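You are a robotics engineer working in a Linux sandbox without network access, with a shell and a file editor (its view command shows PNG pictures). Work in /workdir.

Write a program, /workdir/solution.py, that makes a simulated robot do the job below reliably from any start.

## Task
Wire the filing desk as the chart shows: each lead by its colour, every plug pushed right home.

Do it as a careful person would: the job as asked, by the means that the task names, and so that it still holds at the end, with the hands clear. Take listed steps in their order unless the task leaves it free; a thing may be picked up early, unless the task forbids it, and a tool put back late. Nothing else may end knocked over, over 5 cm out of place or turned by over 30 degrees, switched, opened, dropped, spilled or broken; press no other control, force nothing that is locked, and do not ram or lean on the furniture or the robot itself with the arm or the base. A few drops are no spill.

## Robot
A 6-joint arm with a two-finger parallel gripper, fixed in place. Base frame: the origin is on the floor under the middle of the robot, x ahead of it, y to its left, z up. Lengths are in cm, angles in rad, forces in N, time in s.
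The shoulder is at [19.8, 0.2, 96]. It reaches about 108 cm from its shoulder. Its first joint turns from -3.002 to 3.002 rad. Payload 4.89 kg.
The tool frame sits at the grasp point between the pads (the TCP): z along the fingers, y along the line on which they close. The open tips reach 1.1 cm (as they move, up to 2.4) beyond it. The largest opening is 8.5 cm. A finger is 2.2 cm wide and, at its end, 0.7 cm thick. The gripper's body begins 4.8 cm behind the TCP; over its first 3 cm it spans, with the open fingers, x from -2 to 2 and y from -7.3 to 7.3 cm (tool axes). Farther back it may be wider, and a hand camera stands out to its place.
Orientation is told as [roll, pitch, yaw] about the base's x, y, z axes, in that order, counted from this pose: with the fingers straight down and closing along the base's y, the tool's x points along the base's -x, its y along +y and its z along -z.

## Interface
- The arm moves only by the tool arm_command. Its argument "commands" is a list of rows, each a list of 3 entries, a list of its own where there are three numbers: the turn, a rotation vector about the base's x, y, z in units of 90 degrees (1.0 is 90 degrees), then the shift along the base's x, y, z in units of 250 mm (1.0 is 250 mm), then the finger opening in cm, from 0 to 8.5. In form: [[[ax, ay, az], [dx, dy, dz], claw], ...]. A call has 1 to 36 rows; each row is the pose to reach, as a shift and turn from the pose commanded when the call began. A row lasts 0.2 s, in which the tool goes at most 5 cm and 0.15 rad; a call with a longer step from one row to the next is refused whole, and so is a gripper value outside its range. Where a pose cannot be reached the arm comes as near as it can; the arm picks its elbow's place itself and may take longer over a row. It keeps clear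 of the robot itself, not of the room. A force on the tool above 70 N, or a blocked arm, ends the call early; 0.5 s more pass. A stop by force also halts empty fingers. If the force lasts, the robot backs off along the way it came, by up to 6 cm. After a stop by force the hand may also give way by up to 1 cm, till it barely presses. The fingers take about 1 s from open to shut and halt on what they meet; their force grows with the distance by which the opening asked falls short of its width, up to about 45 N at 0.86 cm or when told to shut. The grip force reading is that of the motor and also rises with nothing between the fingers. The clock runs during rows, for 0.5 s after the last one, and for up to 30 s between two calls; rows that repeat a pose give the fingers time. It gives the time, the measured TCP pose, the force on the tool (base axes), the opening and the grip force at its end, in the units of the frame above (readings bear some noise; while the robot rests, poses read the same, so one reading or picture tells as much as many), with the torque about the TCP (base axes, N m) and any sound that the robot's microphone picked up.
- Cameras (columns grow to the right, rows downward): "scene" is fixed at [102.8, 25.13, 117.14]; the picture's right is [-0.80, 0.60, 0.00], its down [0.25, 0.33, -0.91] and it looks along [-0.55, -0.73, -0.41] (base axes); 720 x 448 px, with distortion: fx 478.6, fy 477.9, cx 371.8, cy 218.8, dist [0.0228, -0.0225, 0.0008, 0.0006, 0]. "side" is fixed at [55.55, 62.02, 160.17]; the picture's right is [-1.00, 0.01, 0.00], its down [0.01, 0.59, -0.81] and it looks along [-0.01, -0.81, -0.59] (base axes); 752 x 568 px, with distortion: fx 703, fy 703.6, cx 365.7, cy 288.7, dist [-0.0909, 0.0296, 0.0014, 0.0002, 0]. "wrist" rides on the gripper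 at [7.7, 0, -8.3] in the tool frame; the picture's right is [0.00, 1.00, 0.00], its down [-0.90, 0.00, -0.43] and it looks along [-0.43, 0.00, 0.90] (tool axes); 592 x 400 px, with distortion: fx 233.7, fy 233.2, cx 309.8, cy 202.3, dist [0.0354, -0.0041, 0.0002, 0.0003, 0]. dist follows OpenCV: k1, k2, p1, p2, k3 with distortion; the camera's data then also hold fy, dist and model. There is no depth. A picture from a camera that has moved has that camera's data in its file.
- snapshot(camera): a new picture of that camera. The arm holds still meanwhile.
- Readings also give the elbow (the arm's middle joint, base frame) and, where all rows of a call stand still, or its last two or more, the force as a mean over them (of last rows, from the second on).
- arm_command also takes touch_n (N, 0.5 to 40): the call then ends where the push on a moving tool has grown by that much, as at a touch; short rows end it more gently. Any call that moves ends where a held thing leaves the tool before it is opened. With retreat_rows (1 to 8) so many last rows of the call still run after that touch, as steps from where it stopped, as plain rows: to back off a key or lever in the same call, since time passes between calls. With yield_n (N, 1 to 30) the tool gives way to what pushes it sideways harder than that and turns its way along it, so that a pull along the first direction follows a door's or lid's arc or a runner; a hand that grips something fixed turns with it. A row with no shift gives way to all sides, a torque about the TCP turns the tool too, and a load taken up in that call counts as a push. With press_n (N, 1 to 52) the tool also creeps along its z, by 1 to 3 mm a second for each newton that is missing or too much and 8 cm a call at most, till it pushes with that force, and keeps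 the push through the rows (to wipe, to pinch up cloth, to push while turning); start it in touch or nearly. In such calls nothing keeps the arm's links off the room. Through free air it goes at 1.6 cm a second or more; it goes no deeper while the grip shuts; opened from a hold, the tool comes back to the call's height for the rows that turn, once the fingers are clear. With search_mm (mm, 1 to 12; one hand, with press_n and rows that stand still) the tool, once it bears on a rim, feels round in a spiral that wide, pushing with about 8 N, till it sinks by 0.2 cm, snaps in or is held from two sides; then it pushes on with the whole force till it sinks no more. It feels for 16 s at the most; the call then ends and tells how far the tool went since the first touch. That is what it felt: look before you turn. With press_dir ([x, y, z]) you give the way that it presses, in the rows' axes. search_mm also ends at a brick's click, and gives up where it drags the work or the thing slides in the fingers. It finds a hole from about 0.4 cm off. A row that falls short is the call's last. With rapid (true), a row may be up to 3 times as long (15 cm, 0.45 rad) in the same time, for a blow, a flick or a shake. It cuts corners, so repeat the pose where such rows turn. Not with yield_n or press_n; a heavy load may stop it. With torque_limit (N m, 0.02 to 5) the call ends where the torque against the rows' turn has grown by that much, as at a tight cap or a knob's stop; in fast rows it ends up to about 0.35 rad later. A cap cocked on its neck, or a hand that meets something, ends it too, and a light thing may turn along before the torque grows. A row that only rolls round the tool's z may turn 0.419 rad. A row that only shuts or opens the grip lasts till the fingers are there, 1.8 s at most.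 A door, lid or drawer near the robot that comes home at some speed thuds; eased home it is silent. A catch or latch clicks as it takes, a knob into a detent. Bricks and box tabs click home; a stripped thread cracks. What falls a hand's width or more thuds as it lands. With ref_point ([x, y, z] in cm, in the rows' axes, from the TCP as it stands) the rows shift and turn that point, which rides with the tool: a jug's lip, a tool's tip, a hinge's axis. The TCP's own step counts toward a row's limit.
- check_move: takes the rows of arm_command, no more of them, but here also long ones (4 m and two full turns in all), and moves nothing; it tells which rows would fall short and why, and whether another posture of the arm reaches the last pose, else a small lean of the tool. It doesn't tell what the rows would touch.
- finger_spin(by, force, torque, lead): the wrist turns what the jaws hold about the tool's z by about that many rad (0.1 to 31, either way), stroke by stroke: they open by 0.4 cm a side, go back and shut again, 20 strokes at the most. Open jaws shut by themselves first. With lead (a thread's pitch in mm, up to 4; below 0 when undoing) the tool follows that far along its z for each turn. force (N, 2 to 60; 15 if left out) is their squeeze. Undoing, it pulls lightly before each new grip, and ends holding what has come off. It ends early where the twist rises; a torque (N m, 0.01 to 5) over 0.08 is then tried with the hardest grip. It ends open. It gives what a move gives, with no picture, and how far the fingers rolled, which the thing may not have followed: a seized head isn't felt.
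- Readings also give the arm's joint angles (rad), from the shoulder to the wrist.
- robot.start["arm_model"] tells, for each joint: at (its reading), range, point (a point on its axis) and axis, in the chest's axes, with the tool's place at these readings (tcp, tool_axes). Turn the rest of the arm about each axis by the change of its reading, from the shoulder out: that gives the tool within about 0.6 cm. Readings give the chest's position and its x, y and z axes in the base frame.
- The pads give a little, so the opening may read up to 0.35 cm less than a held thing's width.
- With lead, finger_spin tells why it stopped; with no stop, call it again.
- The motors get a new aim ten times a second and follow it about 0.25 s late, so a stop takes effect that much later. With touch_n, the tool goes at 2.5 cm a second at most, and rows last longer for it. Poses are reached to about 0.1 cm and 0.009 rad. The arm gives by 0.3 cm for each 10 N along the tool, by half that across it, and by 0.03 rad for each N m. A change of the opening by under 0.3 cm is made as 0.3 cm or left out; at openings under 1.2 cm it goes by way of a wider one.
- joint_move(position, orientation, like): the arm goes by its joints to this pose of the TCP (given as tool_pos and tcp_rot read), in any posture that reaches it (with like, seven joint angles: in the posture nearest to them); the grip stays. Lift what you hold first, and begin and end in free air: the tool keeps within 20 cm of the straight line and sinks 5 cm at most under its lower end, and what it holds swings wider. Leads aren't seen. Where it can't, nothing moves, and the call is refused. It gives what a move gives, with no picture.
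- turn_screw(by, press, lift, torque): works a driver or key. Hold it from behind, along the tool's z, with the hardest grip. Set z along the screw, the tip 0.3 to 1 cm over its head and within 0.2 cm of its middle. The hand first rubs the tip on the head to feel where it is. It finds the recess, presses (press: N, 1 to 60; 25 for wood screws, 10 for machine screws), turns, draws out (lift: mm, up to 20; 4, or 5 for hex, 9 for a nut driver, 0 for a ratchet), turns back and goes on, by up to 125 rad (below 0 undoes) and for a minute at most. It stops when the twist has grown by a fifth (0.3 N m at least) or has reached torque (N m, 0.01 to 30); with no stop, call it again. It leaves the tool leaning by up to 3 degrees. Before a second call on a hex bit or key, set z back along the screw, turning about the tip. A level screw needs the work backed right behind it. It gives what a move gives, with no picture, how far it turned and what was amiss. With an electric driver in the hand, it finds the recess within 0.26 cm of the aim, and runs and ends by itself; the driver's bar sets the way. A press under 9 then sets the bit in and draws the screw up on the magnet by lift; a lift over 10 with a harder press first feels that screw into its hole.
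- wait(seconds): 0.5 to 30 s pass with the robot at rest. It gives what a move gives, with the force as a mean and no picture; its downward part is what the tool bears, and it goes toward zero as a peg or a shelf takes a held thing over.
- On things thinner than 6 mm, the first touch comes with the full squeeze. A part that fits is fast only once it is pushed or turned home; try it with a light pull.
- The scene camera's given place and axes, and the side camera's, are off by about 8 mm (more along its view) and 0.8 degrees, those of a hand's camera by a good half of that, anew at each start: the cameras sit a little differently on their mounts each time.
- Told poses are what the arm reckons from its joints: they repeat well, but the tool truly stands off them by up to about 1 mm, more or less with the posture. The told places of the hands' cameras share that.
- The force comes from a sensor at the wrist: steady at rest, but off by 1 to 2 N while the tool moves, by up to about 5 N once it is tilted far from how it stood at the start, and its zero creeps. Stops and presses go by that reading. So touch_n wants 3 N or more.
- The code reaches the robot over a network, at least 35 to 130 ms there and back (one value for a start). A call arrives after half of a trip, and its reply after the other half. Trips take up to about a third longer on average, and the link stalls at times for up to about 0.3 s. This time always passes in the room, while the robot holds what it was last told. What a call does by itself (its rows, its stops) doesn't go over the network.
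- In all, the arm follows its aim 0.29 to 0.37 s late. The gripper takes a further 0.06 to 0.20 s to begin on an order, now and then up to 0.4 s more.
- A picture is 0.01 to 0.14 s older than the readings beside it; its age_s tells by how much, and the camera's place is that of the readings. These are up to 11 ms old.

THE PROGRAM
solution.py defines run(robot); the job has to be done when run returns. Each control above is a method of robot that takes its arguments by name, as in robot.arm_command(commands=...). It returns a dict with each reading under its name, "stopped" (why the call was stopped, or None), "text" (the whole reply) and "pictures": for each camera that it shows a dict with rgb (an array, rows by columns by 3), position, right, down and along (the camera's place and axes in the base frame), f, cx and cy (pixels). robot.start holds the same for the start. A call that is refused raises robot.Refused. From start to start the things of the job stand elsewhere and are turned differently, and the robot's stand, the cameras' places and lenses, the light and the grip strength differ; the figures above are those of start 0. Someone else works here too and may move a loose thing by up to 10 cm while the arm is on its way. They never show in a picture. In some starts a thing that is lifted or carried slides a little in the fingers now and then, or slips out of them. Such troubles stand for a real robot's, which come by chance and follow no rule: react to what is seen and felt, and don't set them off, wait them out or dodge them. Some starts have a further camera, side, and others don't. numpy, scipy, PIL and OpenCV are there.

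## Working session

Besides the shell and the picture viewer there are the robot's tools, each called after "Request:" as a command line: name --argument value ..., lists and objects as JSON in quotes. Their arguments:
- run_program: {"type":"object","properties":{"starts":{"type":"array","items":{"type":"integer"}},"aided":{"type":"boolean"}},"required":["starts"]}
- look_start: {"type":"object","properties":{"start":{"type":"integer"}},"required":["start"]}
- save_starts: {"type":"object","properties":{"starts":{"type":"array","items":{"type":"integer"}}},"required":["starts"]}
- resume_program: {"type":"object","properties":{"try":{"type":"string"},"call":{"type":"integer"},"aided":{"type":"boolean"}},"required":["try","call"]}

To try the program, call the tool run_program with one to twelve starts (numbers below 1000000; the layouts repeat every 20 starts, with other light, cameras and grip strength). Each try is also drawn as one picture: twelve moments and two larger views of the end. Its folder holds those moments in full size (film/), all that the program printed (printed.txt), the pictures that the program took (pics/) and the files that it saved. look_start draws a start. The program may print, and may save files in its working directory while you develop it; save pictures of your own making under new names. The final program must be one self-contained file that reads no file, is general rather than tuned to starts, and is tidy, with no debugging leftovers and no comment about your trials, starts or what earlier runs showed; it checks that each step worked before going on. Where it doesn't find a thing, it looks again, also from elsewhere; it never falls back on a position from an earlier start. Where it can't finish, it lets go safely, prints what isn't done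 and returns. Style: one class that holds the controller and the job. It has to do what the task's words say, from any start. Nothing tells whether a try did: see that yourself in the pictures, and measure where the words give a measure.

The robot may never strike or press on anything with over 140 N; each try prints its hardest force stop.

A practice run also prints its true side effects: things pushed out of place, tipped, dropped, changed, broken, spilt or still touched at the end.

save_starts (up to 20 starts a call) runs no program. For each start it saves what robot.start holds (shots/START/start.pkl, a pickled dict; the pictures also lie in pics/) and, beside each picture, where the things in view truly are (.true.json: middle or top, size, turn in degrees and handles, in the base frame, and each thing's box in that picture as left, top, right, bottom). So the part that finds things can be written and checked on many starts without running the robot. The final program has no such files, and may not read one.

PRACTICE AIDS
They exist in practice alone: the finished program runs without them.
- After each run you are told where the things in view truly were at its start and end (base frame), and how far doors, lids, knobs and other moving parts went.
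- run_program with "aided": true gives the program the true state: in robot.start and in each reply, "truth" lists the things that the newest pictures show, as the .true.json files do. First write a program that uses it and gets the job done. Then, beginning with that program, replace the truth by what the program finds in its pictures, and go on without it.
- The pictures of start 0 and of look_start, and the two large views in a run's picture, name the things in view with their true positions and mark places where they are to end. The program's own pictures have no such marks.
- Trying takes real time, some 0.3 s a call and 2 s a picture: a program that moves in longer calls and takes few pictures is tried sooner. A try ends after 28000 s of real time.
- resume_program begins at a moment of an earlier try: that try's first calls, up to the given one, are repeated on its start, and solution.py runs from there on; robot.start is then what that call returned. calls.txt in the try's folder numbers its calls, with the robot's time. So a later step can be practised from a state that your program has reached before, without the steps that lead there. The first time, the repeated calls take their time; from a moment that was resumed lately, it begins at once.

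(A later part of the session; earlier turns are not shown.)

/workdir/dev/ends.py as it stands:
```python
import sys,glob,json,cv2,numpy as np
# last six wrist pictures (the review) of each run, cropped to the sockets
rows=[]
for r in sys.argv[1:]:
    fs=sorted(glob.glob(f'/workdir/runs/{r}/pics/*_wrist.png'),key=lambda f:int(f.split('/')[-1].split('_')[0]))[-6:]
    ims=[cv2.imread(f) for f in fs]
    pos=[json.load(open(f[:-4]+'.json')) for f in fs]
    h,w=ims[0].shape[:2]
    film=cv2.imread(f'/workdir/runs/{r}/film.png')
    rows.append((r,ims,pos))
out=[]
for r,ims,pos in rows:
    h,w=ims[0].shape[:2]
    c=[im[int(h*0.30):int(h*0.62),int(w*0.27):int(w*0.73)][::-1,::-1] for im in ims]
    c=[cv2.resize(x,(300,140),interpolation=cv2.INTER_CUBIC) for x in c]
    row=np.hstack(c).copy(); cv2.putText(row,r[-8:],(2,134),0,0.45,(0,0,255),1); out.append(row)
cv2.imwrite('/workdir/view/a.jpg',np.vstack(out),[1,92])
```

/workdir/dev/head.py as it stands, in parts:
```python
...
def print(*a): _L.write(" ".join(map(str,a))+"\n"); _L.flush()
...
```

View /workdir/view/a.jpg

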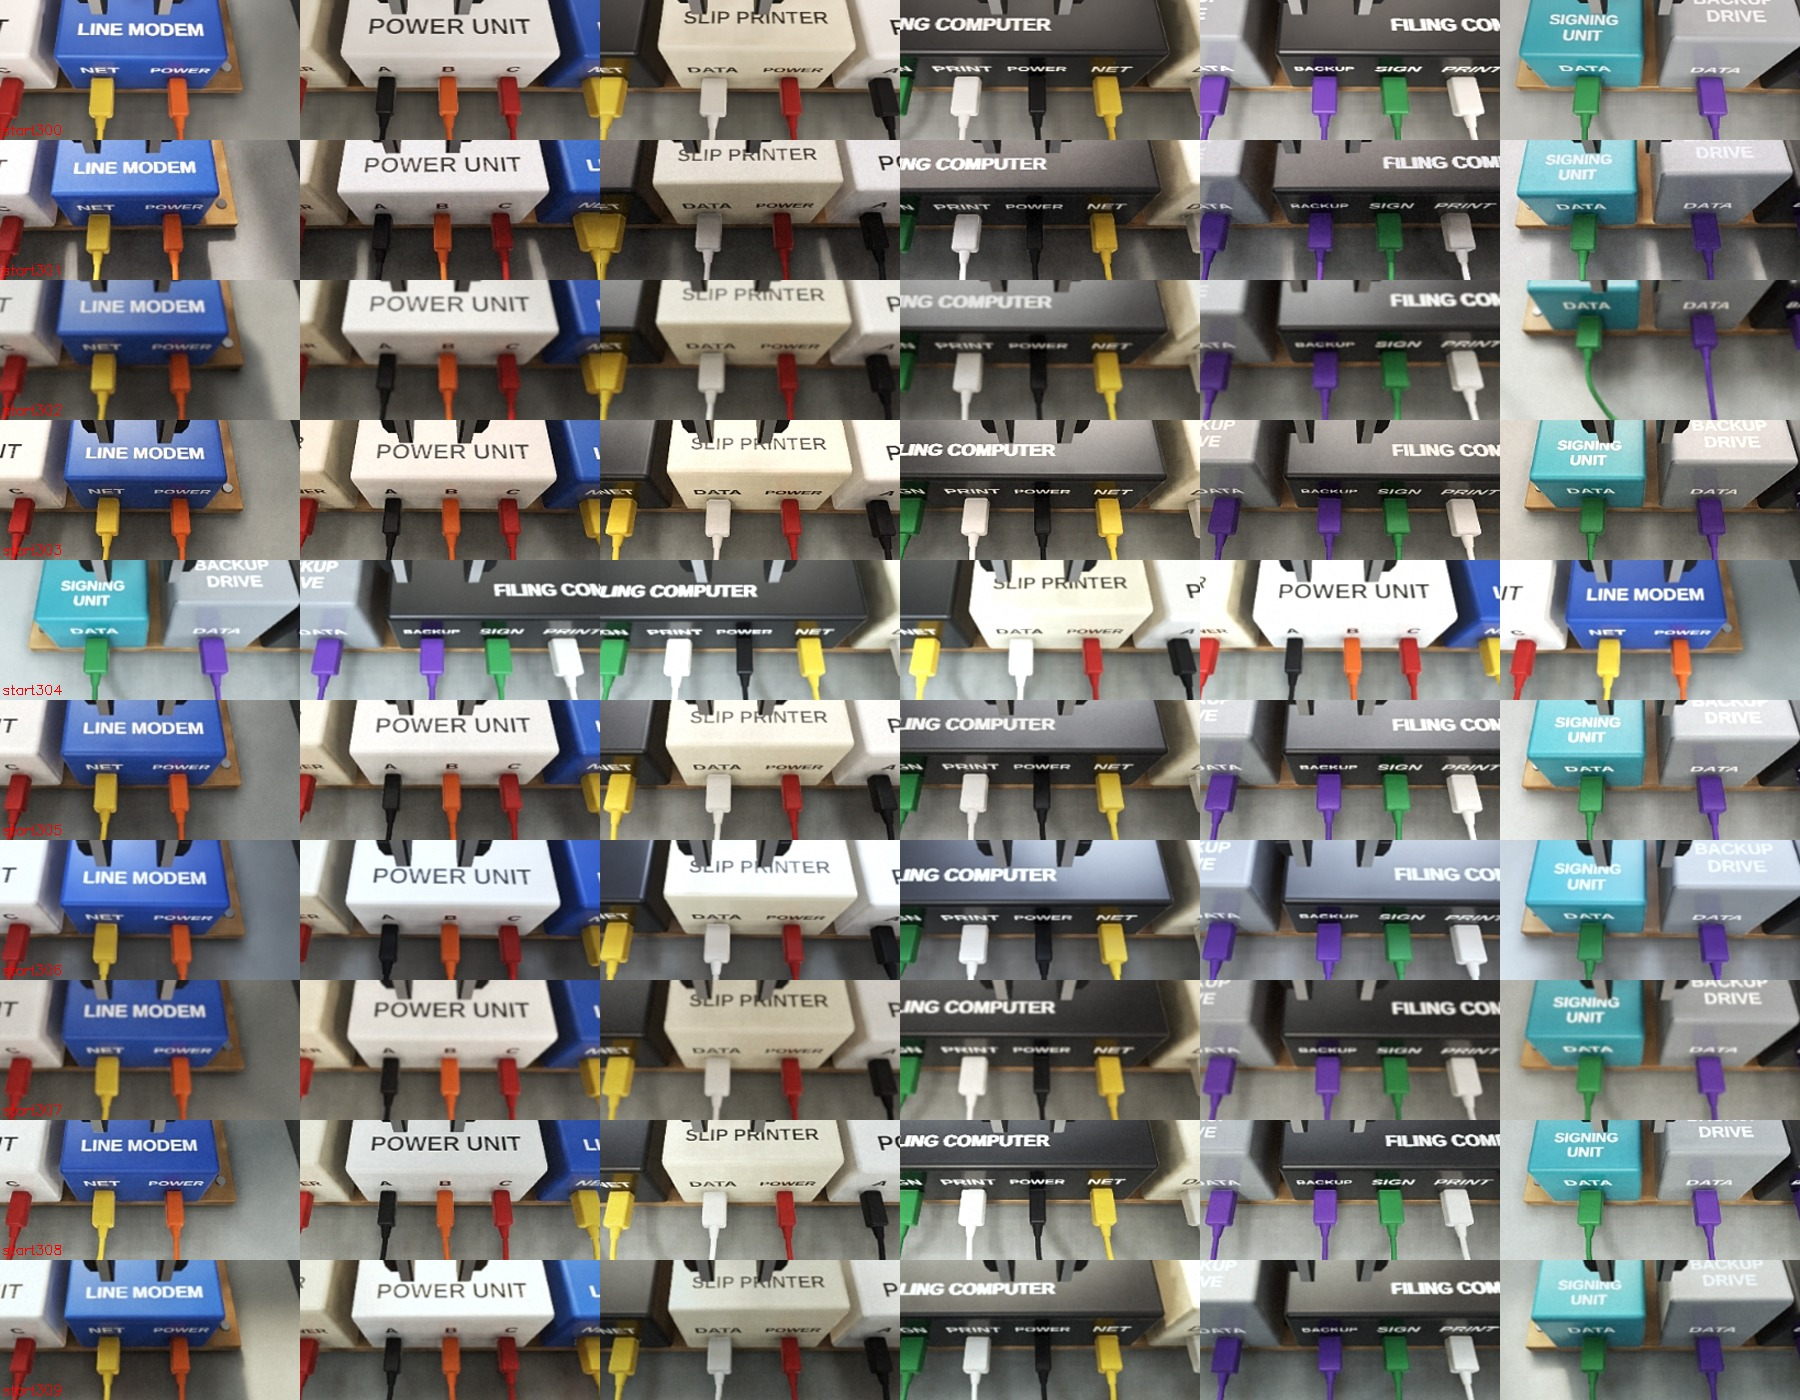

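Request:
run_program --starts '[310,311,312,313,314,315,316,317,318,319]'

```text
start 310: the program ran to its end; ended at 813 s after 574 calls; force stops 0; side effects: none; picture: runs/029_start310/film.png
truly, at the start (base frame, cm): green lead middle [16.0, 64.0, 72.7]; green plug middle [21.3, 72.7, 73.0], turned -44.0 degrees; green plug middle [24.7, 67.1, 73.0], turned -47.0 degrees; purple lead middle [16.8, 77.9, 72.8]; purple plug middle [20.4, 86.3, 73.0], turned -39.0 degrees; purple plug middle [24.3, 83.1, 73.0], turned -39.0 degrees; white lead middle [26.9, 60.8, 72.8]; white plug middle [33.8, 67.1, 73.0], turned -61.0 degrees; white plug middle [36.1, 62.3, 73.0], turned -65.0 degrees; yellow lead middle [56.6, 31.6, 72.7]; yellow plug middle [59.8, 45.4, 73.1], turned -52.0 degrees; yellow plug middle [70.9, 31.2, 73.1], turned -52.0 degrees; red lead middle [44.0, 46.3, 72.8]; red plug middle [50.6, 52.6, 73.1], turned -59.0 degrees; red plug middle [53.1, 48.3, 73.1], turned -61.0 degrees; black lead middle [35.4, 52.0, 72.8]
truly, at the end (base frame, cm): green lead middle [28.6, 71.7, 75.2]; green plug middle [26.2, 84.4, 76.3], turned -45.0 degrees; green plug middle [41.0, 69.6, 76.3], turned -45.0 degrees; purple lead middle [28.9, 69.6, 74.5]; purple plug middle [32.2, 78.4, 76.3], turned -45.0 degrees; purple plug middle [37.6, 73.0, 76.3], turned -45.0 degrees; white lead middle [44.7, 54.7, 74.8]; white plug middle [44.4, 66.2, 76.3], turned -45.0 degrees; white plug middle [56.2, 54.5, 76.3], turned -45.0 degrees; yellow lead middle [57.7, 42.1, 74.5]; yellow plug middle [51.4, 59.6, 76.3], turned -45.0 degrees; yellow plug middle [74.8, 36.1, 76.3], turned -45.0 degrees; red lead middle [59.4, 40.0, 74.4]; red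 plug middle [59.9, 50.8, 76.3], turned -45.0 degrees; red plug middle [70.3, 40.4, 76.3], turned -46.0 degrees; black lead middle [50.6, 49.0, 74.7]

start 311: the program ran to its end; ended at 1167 s after 789 calls; force stops 0; side effects: none; picture: runs/029_start311/film.png
truly, at the start (base frame, cm): green lead middle [28.6, 67.1, 73.2]; green plug middle [36.9, 72.1, 73.0], turned -80.0 degrees; green plug middle [38.0, 65.7, 73.0], turned -80.0 degrees; purple lead middle [23.7, 58.1, 72.8]; purple plug middle [27.2, 66.6, 73.0], turned -38.0 degrees; purple plug middle [31.1, 63.5, 73.0], turned -38.0 degrees; white lead middle [37.5, 55.7, 72.8]; white plug middle [42.8, 63.4, 73.0], turned -52.0 degrees; white plug middle [46.2, 59.0, 73.0], turned -52.0 degrees; yellow lead middle [64.8, 21.1, 72.7]; yellow plug middle [64.7, 35.3, 73.1], turned -39.0 degrees; yellow plug middle [78.8, 24.1, 73.1], turned -39.0 degrees; red lead middle [56.6, 34.1, 72.8]; red plug middle [57.4, 43.4, 73.1], turned -21.0 degrees; red plug middle [62.3, 41.5, 73.1], turned -21.0 degrees; black lead middle [47.1, 43.6, 72.8]
truly, at the end (base frame, cm): green lead middle [35.5, 64.7, 75.6]; green plug middle [33.3, 77.3, 76.3], turned -45.0 degrees; green plug middle [48.1, 62.5, 76.3], turned -45.0 degrees; purple lead middle [34.6, 64.5, 74.7]; purple plug middle [39.4, 71.3, 76.3], turned -44.0 degrees; purple plug middle [44.7, 65.9, 76.2], turned -45.0 degrees; white lead middle [51.8, 47.7, 74.7]; white plug middle [51.5, 59.1, 76.3], turned -45.0 degrees; white plug middle [63.2, 47.4, 76.3], turned -45.0 degrees; yellow lead middle [64.4, 35.2, 75.0]; yellow plug middle [58.5, 52.5, 76.3], turned -45.0 degrees; yellow plug middle [81.9, 29.0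, 76.3], turned -45.0 degrees; red lead middle [66.6, 32.8, 74.4]; red plug middle [66.9, 43.7, 76.3], turned -44.0 degrees; red plug middle [77.4, 33.3, 76.3], turned -45.0 degrees; black lead middle [57.7, 42.0, 74.6]

start 312: the program ran to its end; ended at 838 s after 563 calls; force stops 0; side effects: none; picture: runs/029_start312/film.png
truly, at the start (base frame, cm): green lead middle [11.8, 70.1, 72.8]; green plug middle [19.2, 76.3, 73.0], turned -69.0 degrees; green plug middle [21.5, 70.3, 73.0], turned -69.0 degrees; purple lead middle [0.9, 71.6, 72.7]; purple plug middle [6.6, 78.9, 73.0], turned -54.0 degrees; purple plug middle [9.5, 74.8, 73.0], turned -54.0 degrees; white lead middle [22.5, 61.5, 72.8]; white plug middle [26.8, 69.8, 73.0], turned -44.0 degrees; white plug middle [30.7, 66.0, 73.0], turned -44.0 degrees; yellow lead middle [48.4, 29.4, 72.7]; yellow plug middle [50.2, 43.5, 73.1], turned -46.0 degrees; yellow plug middle [62.6, 30.4, 73.1], turned -46.0 degrees; red lead middle [37.9, 41.9, 72.8]; red plug middle [41.7, 50.3, 73.1], turned -40.0 degrees; red plug middle [45.6, 46.9, 73.1], turned -40.0 degrees; black lead middle [28.5, 54.1, 72.8]
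truly, at the end (base frame, cm): green lead middle [21.4, 71.8, 74.9]; green plug middle [19.2, 84.4, 76.3], turned -45.0 degrees; green plug middle [34.0, 69.6, 76.3], turned -45.0 degrees; purple lead middle [22.0, 69.4, 74.7]; purple plug middle [25.2, 78.4, 76.3], turned -45.0 degrees; purple plug middle [30.6, 73.0, 76.3], turned -45.0 degrees; white lead middle [37.6, 54.7, 75.0]; white plug middle [37.4, 66.2, 76.3], turned -45.0 degrees; white plug middle [49.1, 54.5, 76.3], turned -45.0 degrees; yellow lead middle [50.3, 42.3, 74.8]; yellow plug middle [44.3, 59.6, 76.3], turned -45.0 degrees; yellow plug middle [67.8, 36.1, 76.3], turned -45.0 degrees; red lead middle [52.5, 39.9, 74.4]; red plug middle [52.8, 50.8, 76.3], turned -45.0 degrees; red plug middle [63.3, 40.4, 76.3], turned -45.0 degrees; black lead middle [43.6, 49.0, 74.8]

start 313: the program ran to its end; ended at 904 s after 629 calls; force stops 0; side effects: none; picture: runs/029_start313/film.png
truly, at the start (base frame, cm): green lead middle [8.0, 67.7, 72.8]; green plug middle [10.8, 77.1, 73.0], turned -36.0 degrees; green plug middle [16.0, 73.2, 73.0], turned -36.0 degrees; purple lead middle [2.3, 78.5, 72.8]; purple plug middle [4.2, 87.5, 73.0], turned -28.0 degrees; purple plug middle [8.6, 85.2, 73.0], turned -28.0 degrees; white lead middle [20.3, 60.0, 72.8]; white plug middle [24.4, 68.4, 73.0], turned -43.0 degrees; white plug middle [28.4, 64.7, 73.0], turned -43.0 degrees; yellow lead middle [44.3, 35.1, 72.7]; yellow plug middle [45.7, 49.3, 73.1], turned -45.0 degrees; yellow plug middle [58.5, 36.6, 73.1], turned -45.0 degrees; red lead middle [28.6, 40.7, 73.0]; red plug middle [33.0, 49.0, 73.1], turned -44.0 degrees; red plug middle [36.7, 45.2,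 73.1], turned -43.0 degrees; black lead middle [32.8, 46.3, 72.8]
truly, at the end (base frame, cm): green lead middle [14.4, 71.8, 74.7]; green plug middle [12.1, 84.4, 76.3], turned -45.0 degrees; green plug middle [26.9, 69.6, 76.3], turned -46.0 degrees; purple lead middle [14.8, 69.5, 74.6]; purple plug middle [18.1, 78.4, 76.3], turned -45.0 degrees; purple plug middle [23.5, 73.0, 76.2], turned -46.0 degrees; white lead middle [30.6, 54.8, 74.8]; white plug middle [30.3, 66.2, 76.3], turned -45.0 degrees; white plug middle [42.0, 54.5, 76.3], turned -45.0 degrees; yellow lead middle [43.2, 42.4, 74.9]; yellow plug middle [37.2, 59.6, 76.3], turned -45.0 degrees; yellow plug middle [60.7, 36.1, 76.3], turned -45.0 degrees; red lead middle [45.4, 39.9, 74.4]; red plug middle [45.7, 50.8, 76.3], turned -45.0 degrees; red plug middle [56.2, 40.4, 76.3], turned -46.0 degrees; black lead middle [36.5, 49.1, 74.6]

start 314: the program ran to its end; ended at 917 s after 643 calls; force stops 0; side effects: none; picture: runs/029_start314/film.png
truly, at the start (base frame, cm): green lead middle [46.1, 44.8, 72.7]; green plug middle [54.8, 49.2, 73.0], turned -83.0 degrees; green plug middle [55.6, 42.7, 73.0], turned -83.0 degrees; purple lead middle [48.7, 60.5, 72.8]; purple plug middle [56.0, 66.1, 73.0], turned -69.0 degrees; purple plug middle [57.8, 61.4, 73.0], turned -69.0 degrees; white lead middle [59.6, 47.8, 73.1]; white plug middle [67.0, 51.3, 73.0], turned -85.0 degrees; white plug middle [67.4, 45.8, 73.0], turned -86.0 degrees; yellow lead middle [53.3, -1.2, 72.7]; yellow plug middle [63.4, 8.4, 73.1], turned -85.0 degrees; yellow plug middle [65.1, -9.5, 73.1], turned -84.0 degrees; red lead middle [56.1, 19.1, 72.8]; red plug middle [65.1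, 21.4, 73.1], turned -92.0 degrees; red plug middle [64.9, 16.2, 73.1], turned -92.0 degrees; black lead middle [48.3, 29.2, 72.7]
truly, at the end (base frame, cm): green lead middle [61.0, 50.7, 74.7]; green plug middle [68.2, 61.1, 76.3], turned -90.0 degrees; green plug middle [68.2, 40.2, 76.2], turned -90.0 degrees; purple lead middle [59.6, 48.6, 74.7]; purple plug middle [68.2, 52.6, 76.3], turned -90.0 degrees; purple plug middle [68.2, 45.0, 76.3], turned -90.0 degrees; white lead middle [60.9, 26.8, 74.8]; white plug middle [68.2, 35.4, 76.2], turned -90.0 degrees; white plug middle [68.2, 18.8, 76.3], turned -90.0 degrees; yellow lead middle [60.4, 8.9, 74.4]; yellow plug middle [68.4, 25.8, 76.3], turned -90.0 degrees; yellow plug middle [68.4, -7.4, 76.3], turned -90.0 degrees; red lead middle [60.3, 6.7, 74.4]; red plug middle [68.3, 13.6, 76.3], turned -89.0 degrees; red plug middle [68.3, -1.2, 76.3], turned -90.0 degrees; black lead middle [60.5, 18.8, 74.6]

start 315: the program ran to its end; ended at 816 s after 567 calls; force stops 0; side effects: none; picture: runs/029_start315/film.png
truly, at the start (base frame, cm): green lead middle [15.3, 65.4, 72.7]; green plug middle [18.7, 74.5, 73.0], turned -40.0 degrees; green plug middle [23.7, 70.3, 73.0], turned -40.0 degrees; purple lead middle [10.0, 82.9, 72.8]; purple plug middle [12.7, 91.7, 73.0], turned -33.0 degrees; purple plug middle [16.9, 89.0, 73.0], turned -33.0 degrees; white lead middle [24.5, 65.2, 72.8]; white plug middle [29.8, 72.9, 73.0], turned -52.0 degrees; white plug middle [33.2, 68.6, 73.0], turned -52.0 degrees; yellow lead middle [57.4, 31.7, 72.7]; yellow plug middle [57.6, 45.9, 73.1], turned -40.0 degrees; yellow plug middle [71.4, 34.3, 73.1], turned -40.0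 degrees; red lead middle [39.9, 50.4, 72.8]; red plug middle [47.5, 55.7, 73.1], turned -71.0 degrees; red plug middle [49.1, 50.8, 73.1], turned -71.0 degrees; black lead middle [31.8, 50.9, 72.9]
truly, at the end (base frame, cm): green lead middle [25.1, 75.4, 74.8]; green plug middle [22.7, 87.9, 76.3], turned -45.0 degrees; green plug middle [37.5, 73.2, 76.3], turned -45.0 degrees; purple lead middle [25.3, 73.1, 74.7]; purple plug middle [28.7, 81.9, 76.3], turned -45.0 degrees; purple plug middle [34.1, 76.5, 76.3], turned -45.0 degrees; white lead middle [41.2, 58.3, 74.8]; white plug middle [40.9, 69.8, 76.3], turned -45.0 degrees; white plug middle [52.6, 58.0, 76.3], turned -45.0 degrees; yellow lead middle [54.0, 45.6, 74.5]; yellow plug middle [47.8, 63.1, 76.3], turned -45.0 degrees; yellow plug middle [71.3, 39.6, 76.3], turned -45.0 degrees; red lead middle [55.8, 43.6, 74.4]; red plug middle [56.3, 54.3, 76.3], turned -45.0 degrees; red plug middle [66.8, 43.9, 76.3], turned -46.0 degrees; black lead middle [47.2, 52.5, 74.7]

start 316: the program ran to its end; ended at 866 s after 581 calls; force stops 0; side effects: none; picture: runs/029_start316/film.png
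truly, at the start (base frame, cm): green lead middle [65.8, 39.1, 72.8]; green plug middle [75.8, 39.7, 73.0], turned -111.0 degrees; green plug middle [73.4, 33.6, 73.0], turned -111.0 degrees; purple lead middle [59.6, 45.5, 72.8]; purple plug middle [68.4, 48.0, 73.0], turned -91.0 degrees; purple plug middle [68.4, 43.0, 73.0], turned -91.0 degrees; white lead middle [64.3, 26.7, 72.8]; white plug middle [73.3, 29.5, 73.0], turned -90.0 degrees; white plug middle [73.3, 24.0, 73.0], turned -90.0 degrees; yellow lead middle [60.4, -7.2, 72.7]; yellow plug middle [74.0, -3.2, 73.1], turned -113.0 degrees; yellow plug middle [67.1, -19.8, 73.1], turned -112.0 degrees; red lead middle [64.3, 4.8, 72.8]; red plug middle [73.5, 6.1, 73.1], turned -98.0 degrees; red plug middle [72.8, 1.0, 73.1], turned -98.0 degrees; black lead middle [65.6, 17.2, 72.8]
truly, at the end (base frame, cm): green lead middle [71.0, 35.4, 74.9]; green plug middle [78.3, 46.1, 76.3], turned -90.0 degrees; green plug middle [78.2, 25.2, 76.3], turned -90.0 degrees; purple lead middle [69.6, 33.7, 74.7]; purple plug middle [78.3, 37.6, 76.3], turned -90.0 degrees; purple plug middle [78.3, 30.0, 76.3], turned -90.0 degrees; white lead middle [70.4, 12.1, 74.7]; white plug middle [78.3, 20.4, 76.3], turned -90.0 degrees; white plug middle [78.2, 3.8, 76.3], turned -90.0 degrees; yellow lead middle [70.5, -5.6, 74.9]; yellow plug middle [78.4, 10.8, 76.3], turned -90.0 degrees; yellow plug middle [78.4, -22.4, 76.3], turned -90.0 degrees; red lead middle [70.3, -9.0, 74.4]; red plug middle [78.3, -1.4, 76.3], turned -90.0 degrees; red plug middle [78.3, -16.2, 76.3], turned -90.0 degrees; black lead middle [70.5, 3.9, 74.6]

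start 317: the program ran to its end; ended at 834 s after 572 calls; force stops 0; side effects: none; picture: runs/029_start317/film.png
truly, at the start (base frame, cm): green lead middle [31.5, 60.6, 72.8]; green plug middle [33.4, 70.2, 73.0], turned -31.0 degrees; green plug middle [39.0, 66.8, 73.0], turned -31.0 degrees; purple lead middle [19.7, 64.4, 72.8]; purple plug middle [21.6, 73.4, 73.0], turned -28.0 degrees; purple plug middle [26.0, 71.0, 73.0], turned -28.0 degrees; white lead middle [39.5, 53.2, 72.8]; white plug middle [45.1, 60.8, 73.0], turned -54.0 degrees; white plug middle [48.4, 56.4, 73.0], turned -54.0 degrees; yellow lead middle [54.9, 34.7, 72.7]; yellow plug middle [56.8, 48.8, 73.1], turned -47.0 degrees; yellow plug middle [69.2, 35.7, 73.1], turned -46.0 degrees; red lead middle [50.8, 30.9, 73.1]; red plug middle [52.7, 39.6, 73.2], turned -33.0 degrees; red plug middle [58.1, 37.3, 73.1], turned -35.0 degrees; black lead middle [51.2, 40.1, 72.9]
truly, at the end (base frame, cm): green lead middle [35.6, 64.8, 74.8]; green plug middle [33.3, 77.3, 76.3], turned -45.0 degrees; green plug middle [48.1, 62.6, 76.3], turned -45.0 degrees; purple lead middle [36.1, 62.4, 74.6]; purple plug middle [39.3, 71.3, 76.3], turned -45.0 degrees; purple plug middle [44.7, 65.9, 76.3], turned -45.0 degrees; white lead middle [51.7, 47.7, 74.9]; white plug middle [51.5, 59.2, 76.3], turned -45.0 degrees; white plug middle [63.2, 47.4, 76.3], turned -45.0 degrees; yellow lead middle [64.4, 35.5, 74.5]; yellow plug middle [58.4, 52.5, 76.3], turned -45.0 degrees; yellow plug middle [81.9, 29.0, 76.3], turned -45.0 degrees; red lead middle [66.7, 32.7, 74.4]; red plug middle [66.9, 43.7, 76.3], turned -44.0 degrees; red plug middle [77.4, 33.3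, 76.3], turned -45.0 degrees; black lead middle [57.7, 42.0, 74.8]

start 318: the program ran to its end; ended at 925 s after 599 calls; force stops 0; side effects: none; picture: runs/029_start318/film.png
truly, at the start (base frame, cm): green lead middle [18.4, 62.9, 72.8]; green plug middle [25.6, 69.4, 73.0], turned -67.0 degrees; green plug middle [28.2, 63.5, 73.0], turned -67.0 degrees; purple lead middle [15.4, 69.7, 72.8]; purple plug middle [19.9, 77.7, 73.0], turned -45.0 degrees; purple plug middle [23.4, 74.2, 73.0], turned -45.0 degrees; white lead middle [27.2, 52.1, 72.8]; white plug middle [33.4, 59.2, 73.0], turned -58.0 degrees; white plug middle [36.3, 54.5, 73.0], turned -58.0 degrees; yellow lead middle [57.1, 18.8, 72.7]; yellow plug middle [54.4, 32.8, 73.1], turned -28.0 degrees; yellow plug middle [70.3, 24.3, 73.1], turned -28.0 degrees; red lead middle [46.5, 35.6, 72.8]; red plug middle [50.7, 43.8, 73.1], turned -43.0 degrees; red plug middle [54.5, 40.2, 73.1], turned -43.0 degrees; black lead middle [37.5, 46.1, 72.8]
truly, at the end (base frame, cm): green lead middle [28.5, 64.8, 74.9]; green plug middle [26.3, 77.3, 76.3], turned -45.0 degrees; green plug middle [41.0, 62.5, 76.3], turned -45.0 degrees; purple lead middle [29.0, 62.4, 74.6]; purple plug middle [32.3, 71.3, 76.3], turned -45.0 degrees; purple plug middle [37.6, 65.9, 76.3], turned -45.0 degrees; white lead middle [44.8, 47.7, 74.7]; white plug middle [44.4, 59.1, 76.3], turned -45.0 degrees; white plug middle [56.2, 47.4, 76.3], turned -45.0 degrees; yellow lead middle [57.4, 35.2, 74.9]; yellow plug middle [51.4, 52.5, 76.3], turned -44.0 degrees; yellow plug middle [74.9, 29.0, 76.3], turned -45.0 degrees; red lead middle [59.5, 32.8, 74.4]; red plug middle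 [59.9, 43.7, 76.3], turned -44.0 degrees; red plug middle [70.3, 33.3, 76.3], turned -45.0 degrees; black lead middle [50.7, 42.0, 74.6]

start 319: the program ran to its end; ended at 802 s after 532 calls; force stops 0; side effects: none; picture: runs/029_start319/film.png
truly, at the start (base frame, cm): green lead middle [62.4, -19.7, 72.8]; green plug middle [70.2, -25.5, 73.0], turned -147.0 degrees; green plug middle [64.8, -29.1, 73.0], turned -147.0 degrees; purple lead middle [59.0, -12.6, 72.9]; purple plug middle [68.1, -12.2, 73.0], turned -104.0 degrees; purple plug middle [67.1, -17.2, 73.1], turned -104.0 degrees; white lead middle [54.3, -34.7, 72.8]; white plug middle [62.6, -38.3, 73.0], turned -125.0 degrees; white plug middle [59.4, -42.8, 73.0], turned -125.0 degrees; yellow lead middle [16.9, -58.2, 72.7]; yellow plug middle [30.5, -54.1, 73.1], turned -113.0 degrees; yellow plug middle [23.6, -70.8, 73.1], turned -113.0 degrees; red lead middle [32.3, -46.8, 72.8]; red plug middle [41.5, -47.5, 73.1], turned -110.0 degrees; red plug middle [39.7, -52.4, 73.1], turned -110.0 degrees; black lead middle [42.4, -34.5, 72.8]
truly, at the end (base frame, cm): green lead middle [64.8, -28.5, 74.8]; green plug middle [77.3, -26.3, 76.3], turned -135.0 degrees; green plug middle [62.5, -41.0, 76.3], turned -135.0 degrees; purple lead middle [62.3, -29.1, 74.6]; purple plug middle [71.3, -32.3, 76.3], turned -135.0 degrees; purple plug middle [65.9, -37.7, 76.3], turned -135.0 degrees; white lead middle [48.0, -44.5, 74.7]; white plug middle [59.1, -44.4, 76.3], turned -135.0 degrees; white plug middle [47.4, -56.2, 76.3], turned -135.0 degrees; yellow lead middle [35.2, -57.4, 74.9]; yellow plug middle [52.5, -51.4, 76.3], turned -135.0 degrees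; yellow plug middle [29.0, -74.9, 76.3], turned -135.0 degrees; red lead middle [32.8, -59.6, 74.4]; red plug middle [43.7, -59.9, 76.3], turned -135.0 degrees; red plug middle [33.3, -70.3, 76.3], turned -135.0 degrees; black lead middle [42.0, -50.7, 74.5]
```

```bash
cd /workdir && cmp solution.py dev/final_v2.py && wc -c runs/029_*/printed.txt && python3 dev/ends.py 029_start31{0,1,2,3,4,5,6,7,8,9} && ls runs/029_start311 && head -30 runs/029_start311/calls.txt && ls runs/029_start311/pics | wc -l
```

```text
0 runs/029_start310/printed.txt
0 runs/029_start311/printed.txt
0 runs/029_start312/printed.txt
0 runs/029_start313/printed.txt
0 runs/029_start314/printed.txt
0 runs/029_start315/printed.txt
0 runs/029_start316/printed.txt
0 runs/029_start317/printed.txt
0 runs/029_start318/printed.txt
0 runs/029_start319/printed.txt
0 total
calls.txt
film
film.png
pics
printed.txt
solution.py
1 2.1 s arm_command
2 2.2 s snapshot
3 2.4 s check_move
4 5.2 s arm_command
5 5.3 s snapshot
6 5.4 s check_move
7 7.1 s arm_command
8 7.2 s snapshot
9 7.3 s check_move
10 9.2 s arm_command
11 9.2 s snapshot
12 9.3 s check_move
13 12.0 s arm_command
14 12.1 s snapshot
15 12.1 s check_move
16 14.0 s arm_command
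17 14.1 s snapshot
18 14.1 s check_move
19 16.2 s arm_command
20 16.3 s snapshot
21 16.4 s check_move
22 18.3 s arm_command
23 18.3 s snapshot
24 18.4 s check_move
25 20.1 s arm_command
26 20.1 s snapshot
27 23.4 s arm_command
28 24.9 s arm_command
29 25.0 s snapshot
30 27.1 s arm_command
288
```

View /workdir/view/a.jpg

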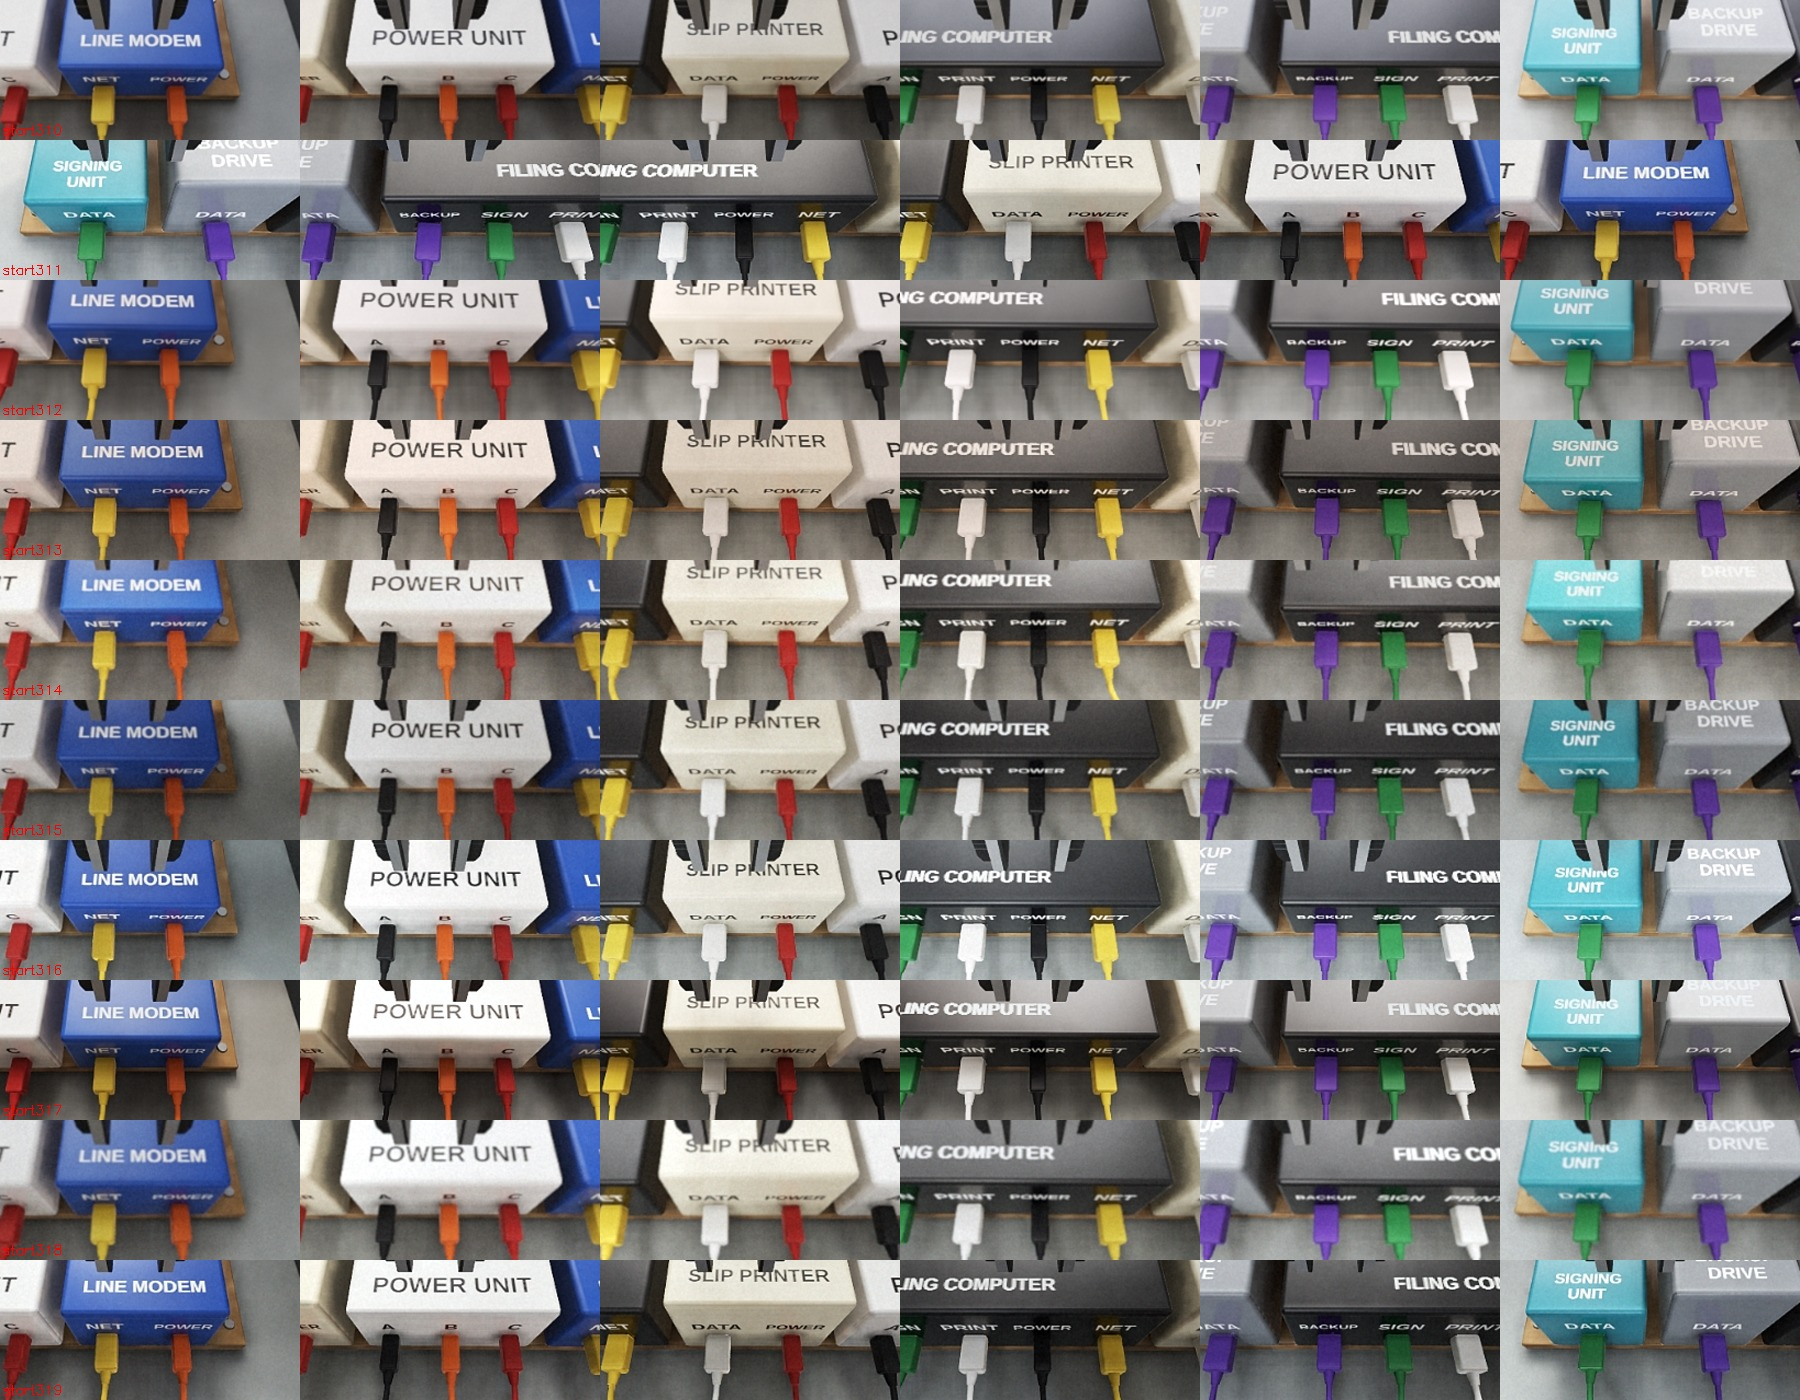

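View /workdir/runs/029_start311/film.png

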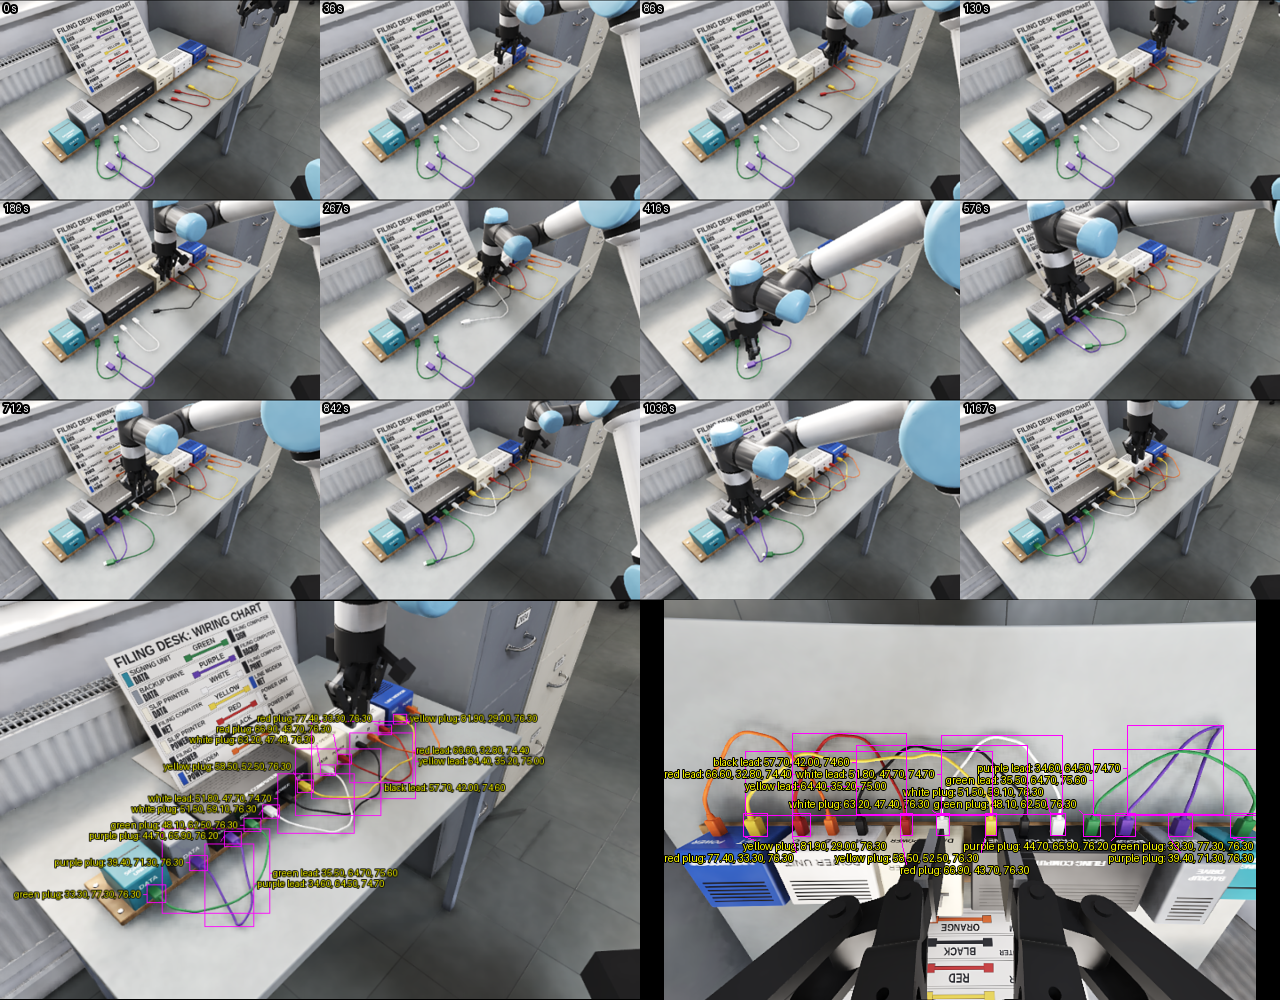

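```bash
cd /workdir && cat > dev/seq.py <<'EOF'
import sys,glob,cv2,numpy as np,os
run=sys.argv[1]; t0=float(sys.argv[2]); t1=float(sys.argv[3])
calls=[l.split() for l in open(f'runs/{run}/calls.txt')]
snaps=[(int(c[0]),float(c[1])) for c in calls if c[3]=='snapshot']
fs=sorted(f for f in glob.glob(f'runs/{run}/pics/*') if not f.endswith('.json'))
print(len(snaps),len(fs),[os.path.basename(f) for f in fs[:6]],os.path.basename(fs[-1]))
fs=fs[-len(snaps):] if len(fs)>=len(snaps) else fs
ims=[]
for (n,t),f in zip(snaps,fs):
    if t0<=t<=t1:
        im=cv2.resize(cv2.imread(f),(296,200)); cv2.putText(im,f'{n} {t:.0f}s',(3,14),0,.5,(0,0,255),1); ims.append(im)
while len(ims)%6: ims.append(np.zeros_like(ims[0]))
cv2.imwrite('view/a.jpg',np.vstack([np.hstack(ims[i:i+6]) for i in range(0,len(ims),6)]))
print(len(ims))
EOF
python3 dev/seq.py 029_start311 500 1130
```

```text
141 144 ['000_scene.png', '000_side.png', '000_wrist.png', '002_wrist.png', '006_wrist.png', '009_wrist.png'] 792_wrist.png
78
```

View /workdir/view/a.jpg

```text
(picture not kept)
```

```bash
cd /workdir && cat runs/02[89]_*/calls.txt | cut -d' ' -f4- | sort | uniq -c | sort -rn | head; for r in runs/02[89]_*; do cmp -s $r/solution.py solution.py && echo -n "same "; echo $r $(tail -1 $r/calls.txt); done; grep -nE "^class |^def |^import |^from |open\(|DEV|truth|pickle|imwrite" solution.py; sed -n 1,60p solution.py; python3 dev/seq.py 028_start304 480 960
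```

```text
   9583 arm_command
   2088 snapshot
    386 check_move
same runs/028_start300 550 813.5 s arm_command
same runs/028_start301 621 874.0 s arm_command
same runs/028_start302 614 794.9 s arm_command
same runs/028_start303 540 803.7 s arm_command
same runs/028_start304 686 1008.9 s arm_command
same runs/028_start305 587 834.6 s arm_command
same runs/028_start306 638 869.9 s arm_command
same runs/028_start307 565 811.5 s arm_command
same runs/028_start308 631 975.4 s arm_command
same runs/028_start309 576 895.1 s arm_command
same runs/029_start310 574 812.6 s arm_command
same runs/029_start311 789 1166.6 s arm_command
same runs/029_start312 563 838.4 s arm_command
same runs/029_start313 629 904.1 s arm_command
same runs/029_start314 643 917.5 s arm_command
same runs/029_start315 567 815.7 s arm_command
same runs/029_start316 581 866.2 s arm_command
same runs/029_start317 572 833.5 s arm_command
same runs/029_start318 599 924.6 s arm_command
same runs/029_start319 532 802.0 s arm_command
6:from collections import Counter, defaultdict, namedtuple
7:from itertools import permutations, product
9:import cv2
10:import numpy as np
11:from scipy import ndimage
12:from scipy.optimize import least_squares
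13:from scipy.spatial.transform import Rotation
16:DEVICES = {
77:class GiveUp(Exception):
81:class DeskWirer:
275:                 for left, right, depth, top, colour in DEVICES.values()]
294:                         (DEVICES["signing unit"], DEVICES["line modem"])])
327:        for left, right, _, top, colour in DEVICES.values():
378:        ends = list(DEVICES.values())
484:        for left, right, depth, top, _ in DEVICES.values():
829:        blocks = [BOARD] + [(left - 0.8, right + 0.8, 0.0, top) for left, right, _, top, _ in DEVICES.values()]
1192:def run(robot):
"""Wires the filing desk: seven leads, fourteen plugs, each pushed home in its socket.

Places are in cm in the row frame: x along the row of devices (to the right), y into
the sockets, z up. Its origin is on the desk, under the first socket.
"""
from collections import Counter, defaultdict, namedtuple
from itertools import permutations, product

import cv2
import numpy as np
from scipy import ndimage
from scipy.optimize import least_squares
from scipy.spatial.transform import Rotation

# name: left edge, right edge, depth, height of the top, colour of the front
DEVICES = {
    "signing unit": (-3.5, 3.5, 8.5, 7.6, (25, 115, 125)),
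    "backup drive": (5.1, 11.9, 11.0, 9.6, (105, 108, 110)),
    "filing computer": (13.4, 38.0, 11.0, 7.9, (28, 28, 28)),
    "slip printer": (39.5, 50.3, 11.0, 8.7, (195, 185, 155)),
    "power unit": (51.7, 64.5, 10.0, 7.6, (205, 200, 198)),
    "line modem": (66.0, 76.2, 10.0, 7.6, (25, 52, 140)),
}
BOARD = (-6.1, 79.3, -0.4, 1.5)  # left edge, right edge, front edge, thickness
SOCKET_Z = 3.8
# name: place along the row, kind
SOCKETS = {
    "signing unit DATA": (0.0, "usb"),
    "backup drive DATA": (8.5, "usb"),
    "filing computer BACKUP": (16.1, "usb"),
    "filing computer SIGN": (20.9, "usb"),
    "filing computer PRINT": (25.7, "usb"),
    "filing computer POWER": (30.5, "barrel"),
    "filing computer NET": (35.3, "net"),
    "slip printer DATA": (42.3, "usb"),
    "slip printer POWER": (47.5, "barrel"),
    "power unit A": (53.9, "barrel"),
    "power unit B": (58.1, "barrel"),
    "power unit C": (62.3, "barrel"),
    "line modem NET": (68.5, "net"),
    "line modem POWER": (73.7, "barrel"),
}
CHART = {
    "green": ("signing unit DATA", "filing computer SIGN"),
    "purple": ("backup drive DATA", "filing computer BACKUP"),
    "white": ("filing computer PRINT", "slip printer DATA"),
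    "yellow": ("filing computer NET", "line modem NET"),
    "red": ("slip printer POWER", "power unit C"),
    "black": ("filing computer POWER", "power unit A"),
    "orange": ("power unit B", "line modem POWER"),
}
DESK = (-13.0, 86.0, -25.3)  # left edge, right edge, front edge
HUES = {"red": (-14, 10), "orange": (10, 34), "yellow": (37, 75), "green": (105, 160), "purple": (245, 295)}
# kind: the body's width, height and length, and the length of the metal tip
PLUGS = {"usb": (1.7, 1.1, 2.4, 0.9), "net": (1.5, 1.3, 2.4, 1.4), "barrel": (1.2, 1.2, 2.4, 0.9)}
BOOT = (1.0, 0.36, 0.22)  # length, and radius at the body and at the cable
CABLE_RADIUS = 0.175
PLAN_Z = 0.6  # height of the plane onto which pictures of the desk are unwarped
HOME_Y = -1.3  # where the middle of a plug's body is once it is home

129 132 ['000_scene.png', '000_side.png', '000_wrist.png', '002_wrist.png', '006_wrist.png', '009_wrist.png'] 712_wrist.png
66
```

View /workdir/view/a.jpg

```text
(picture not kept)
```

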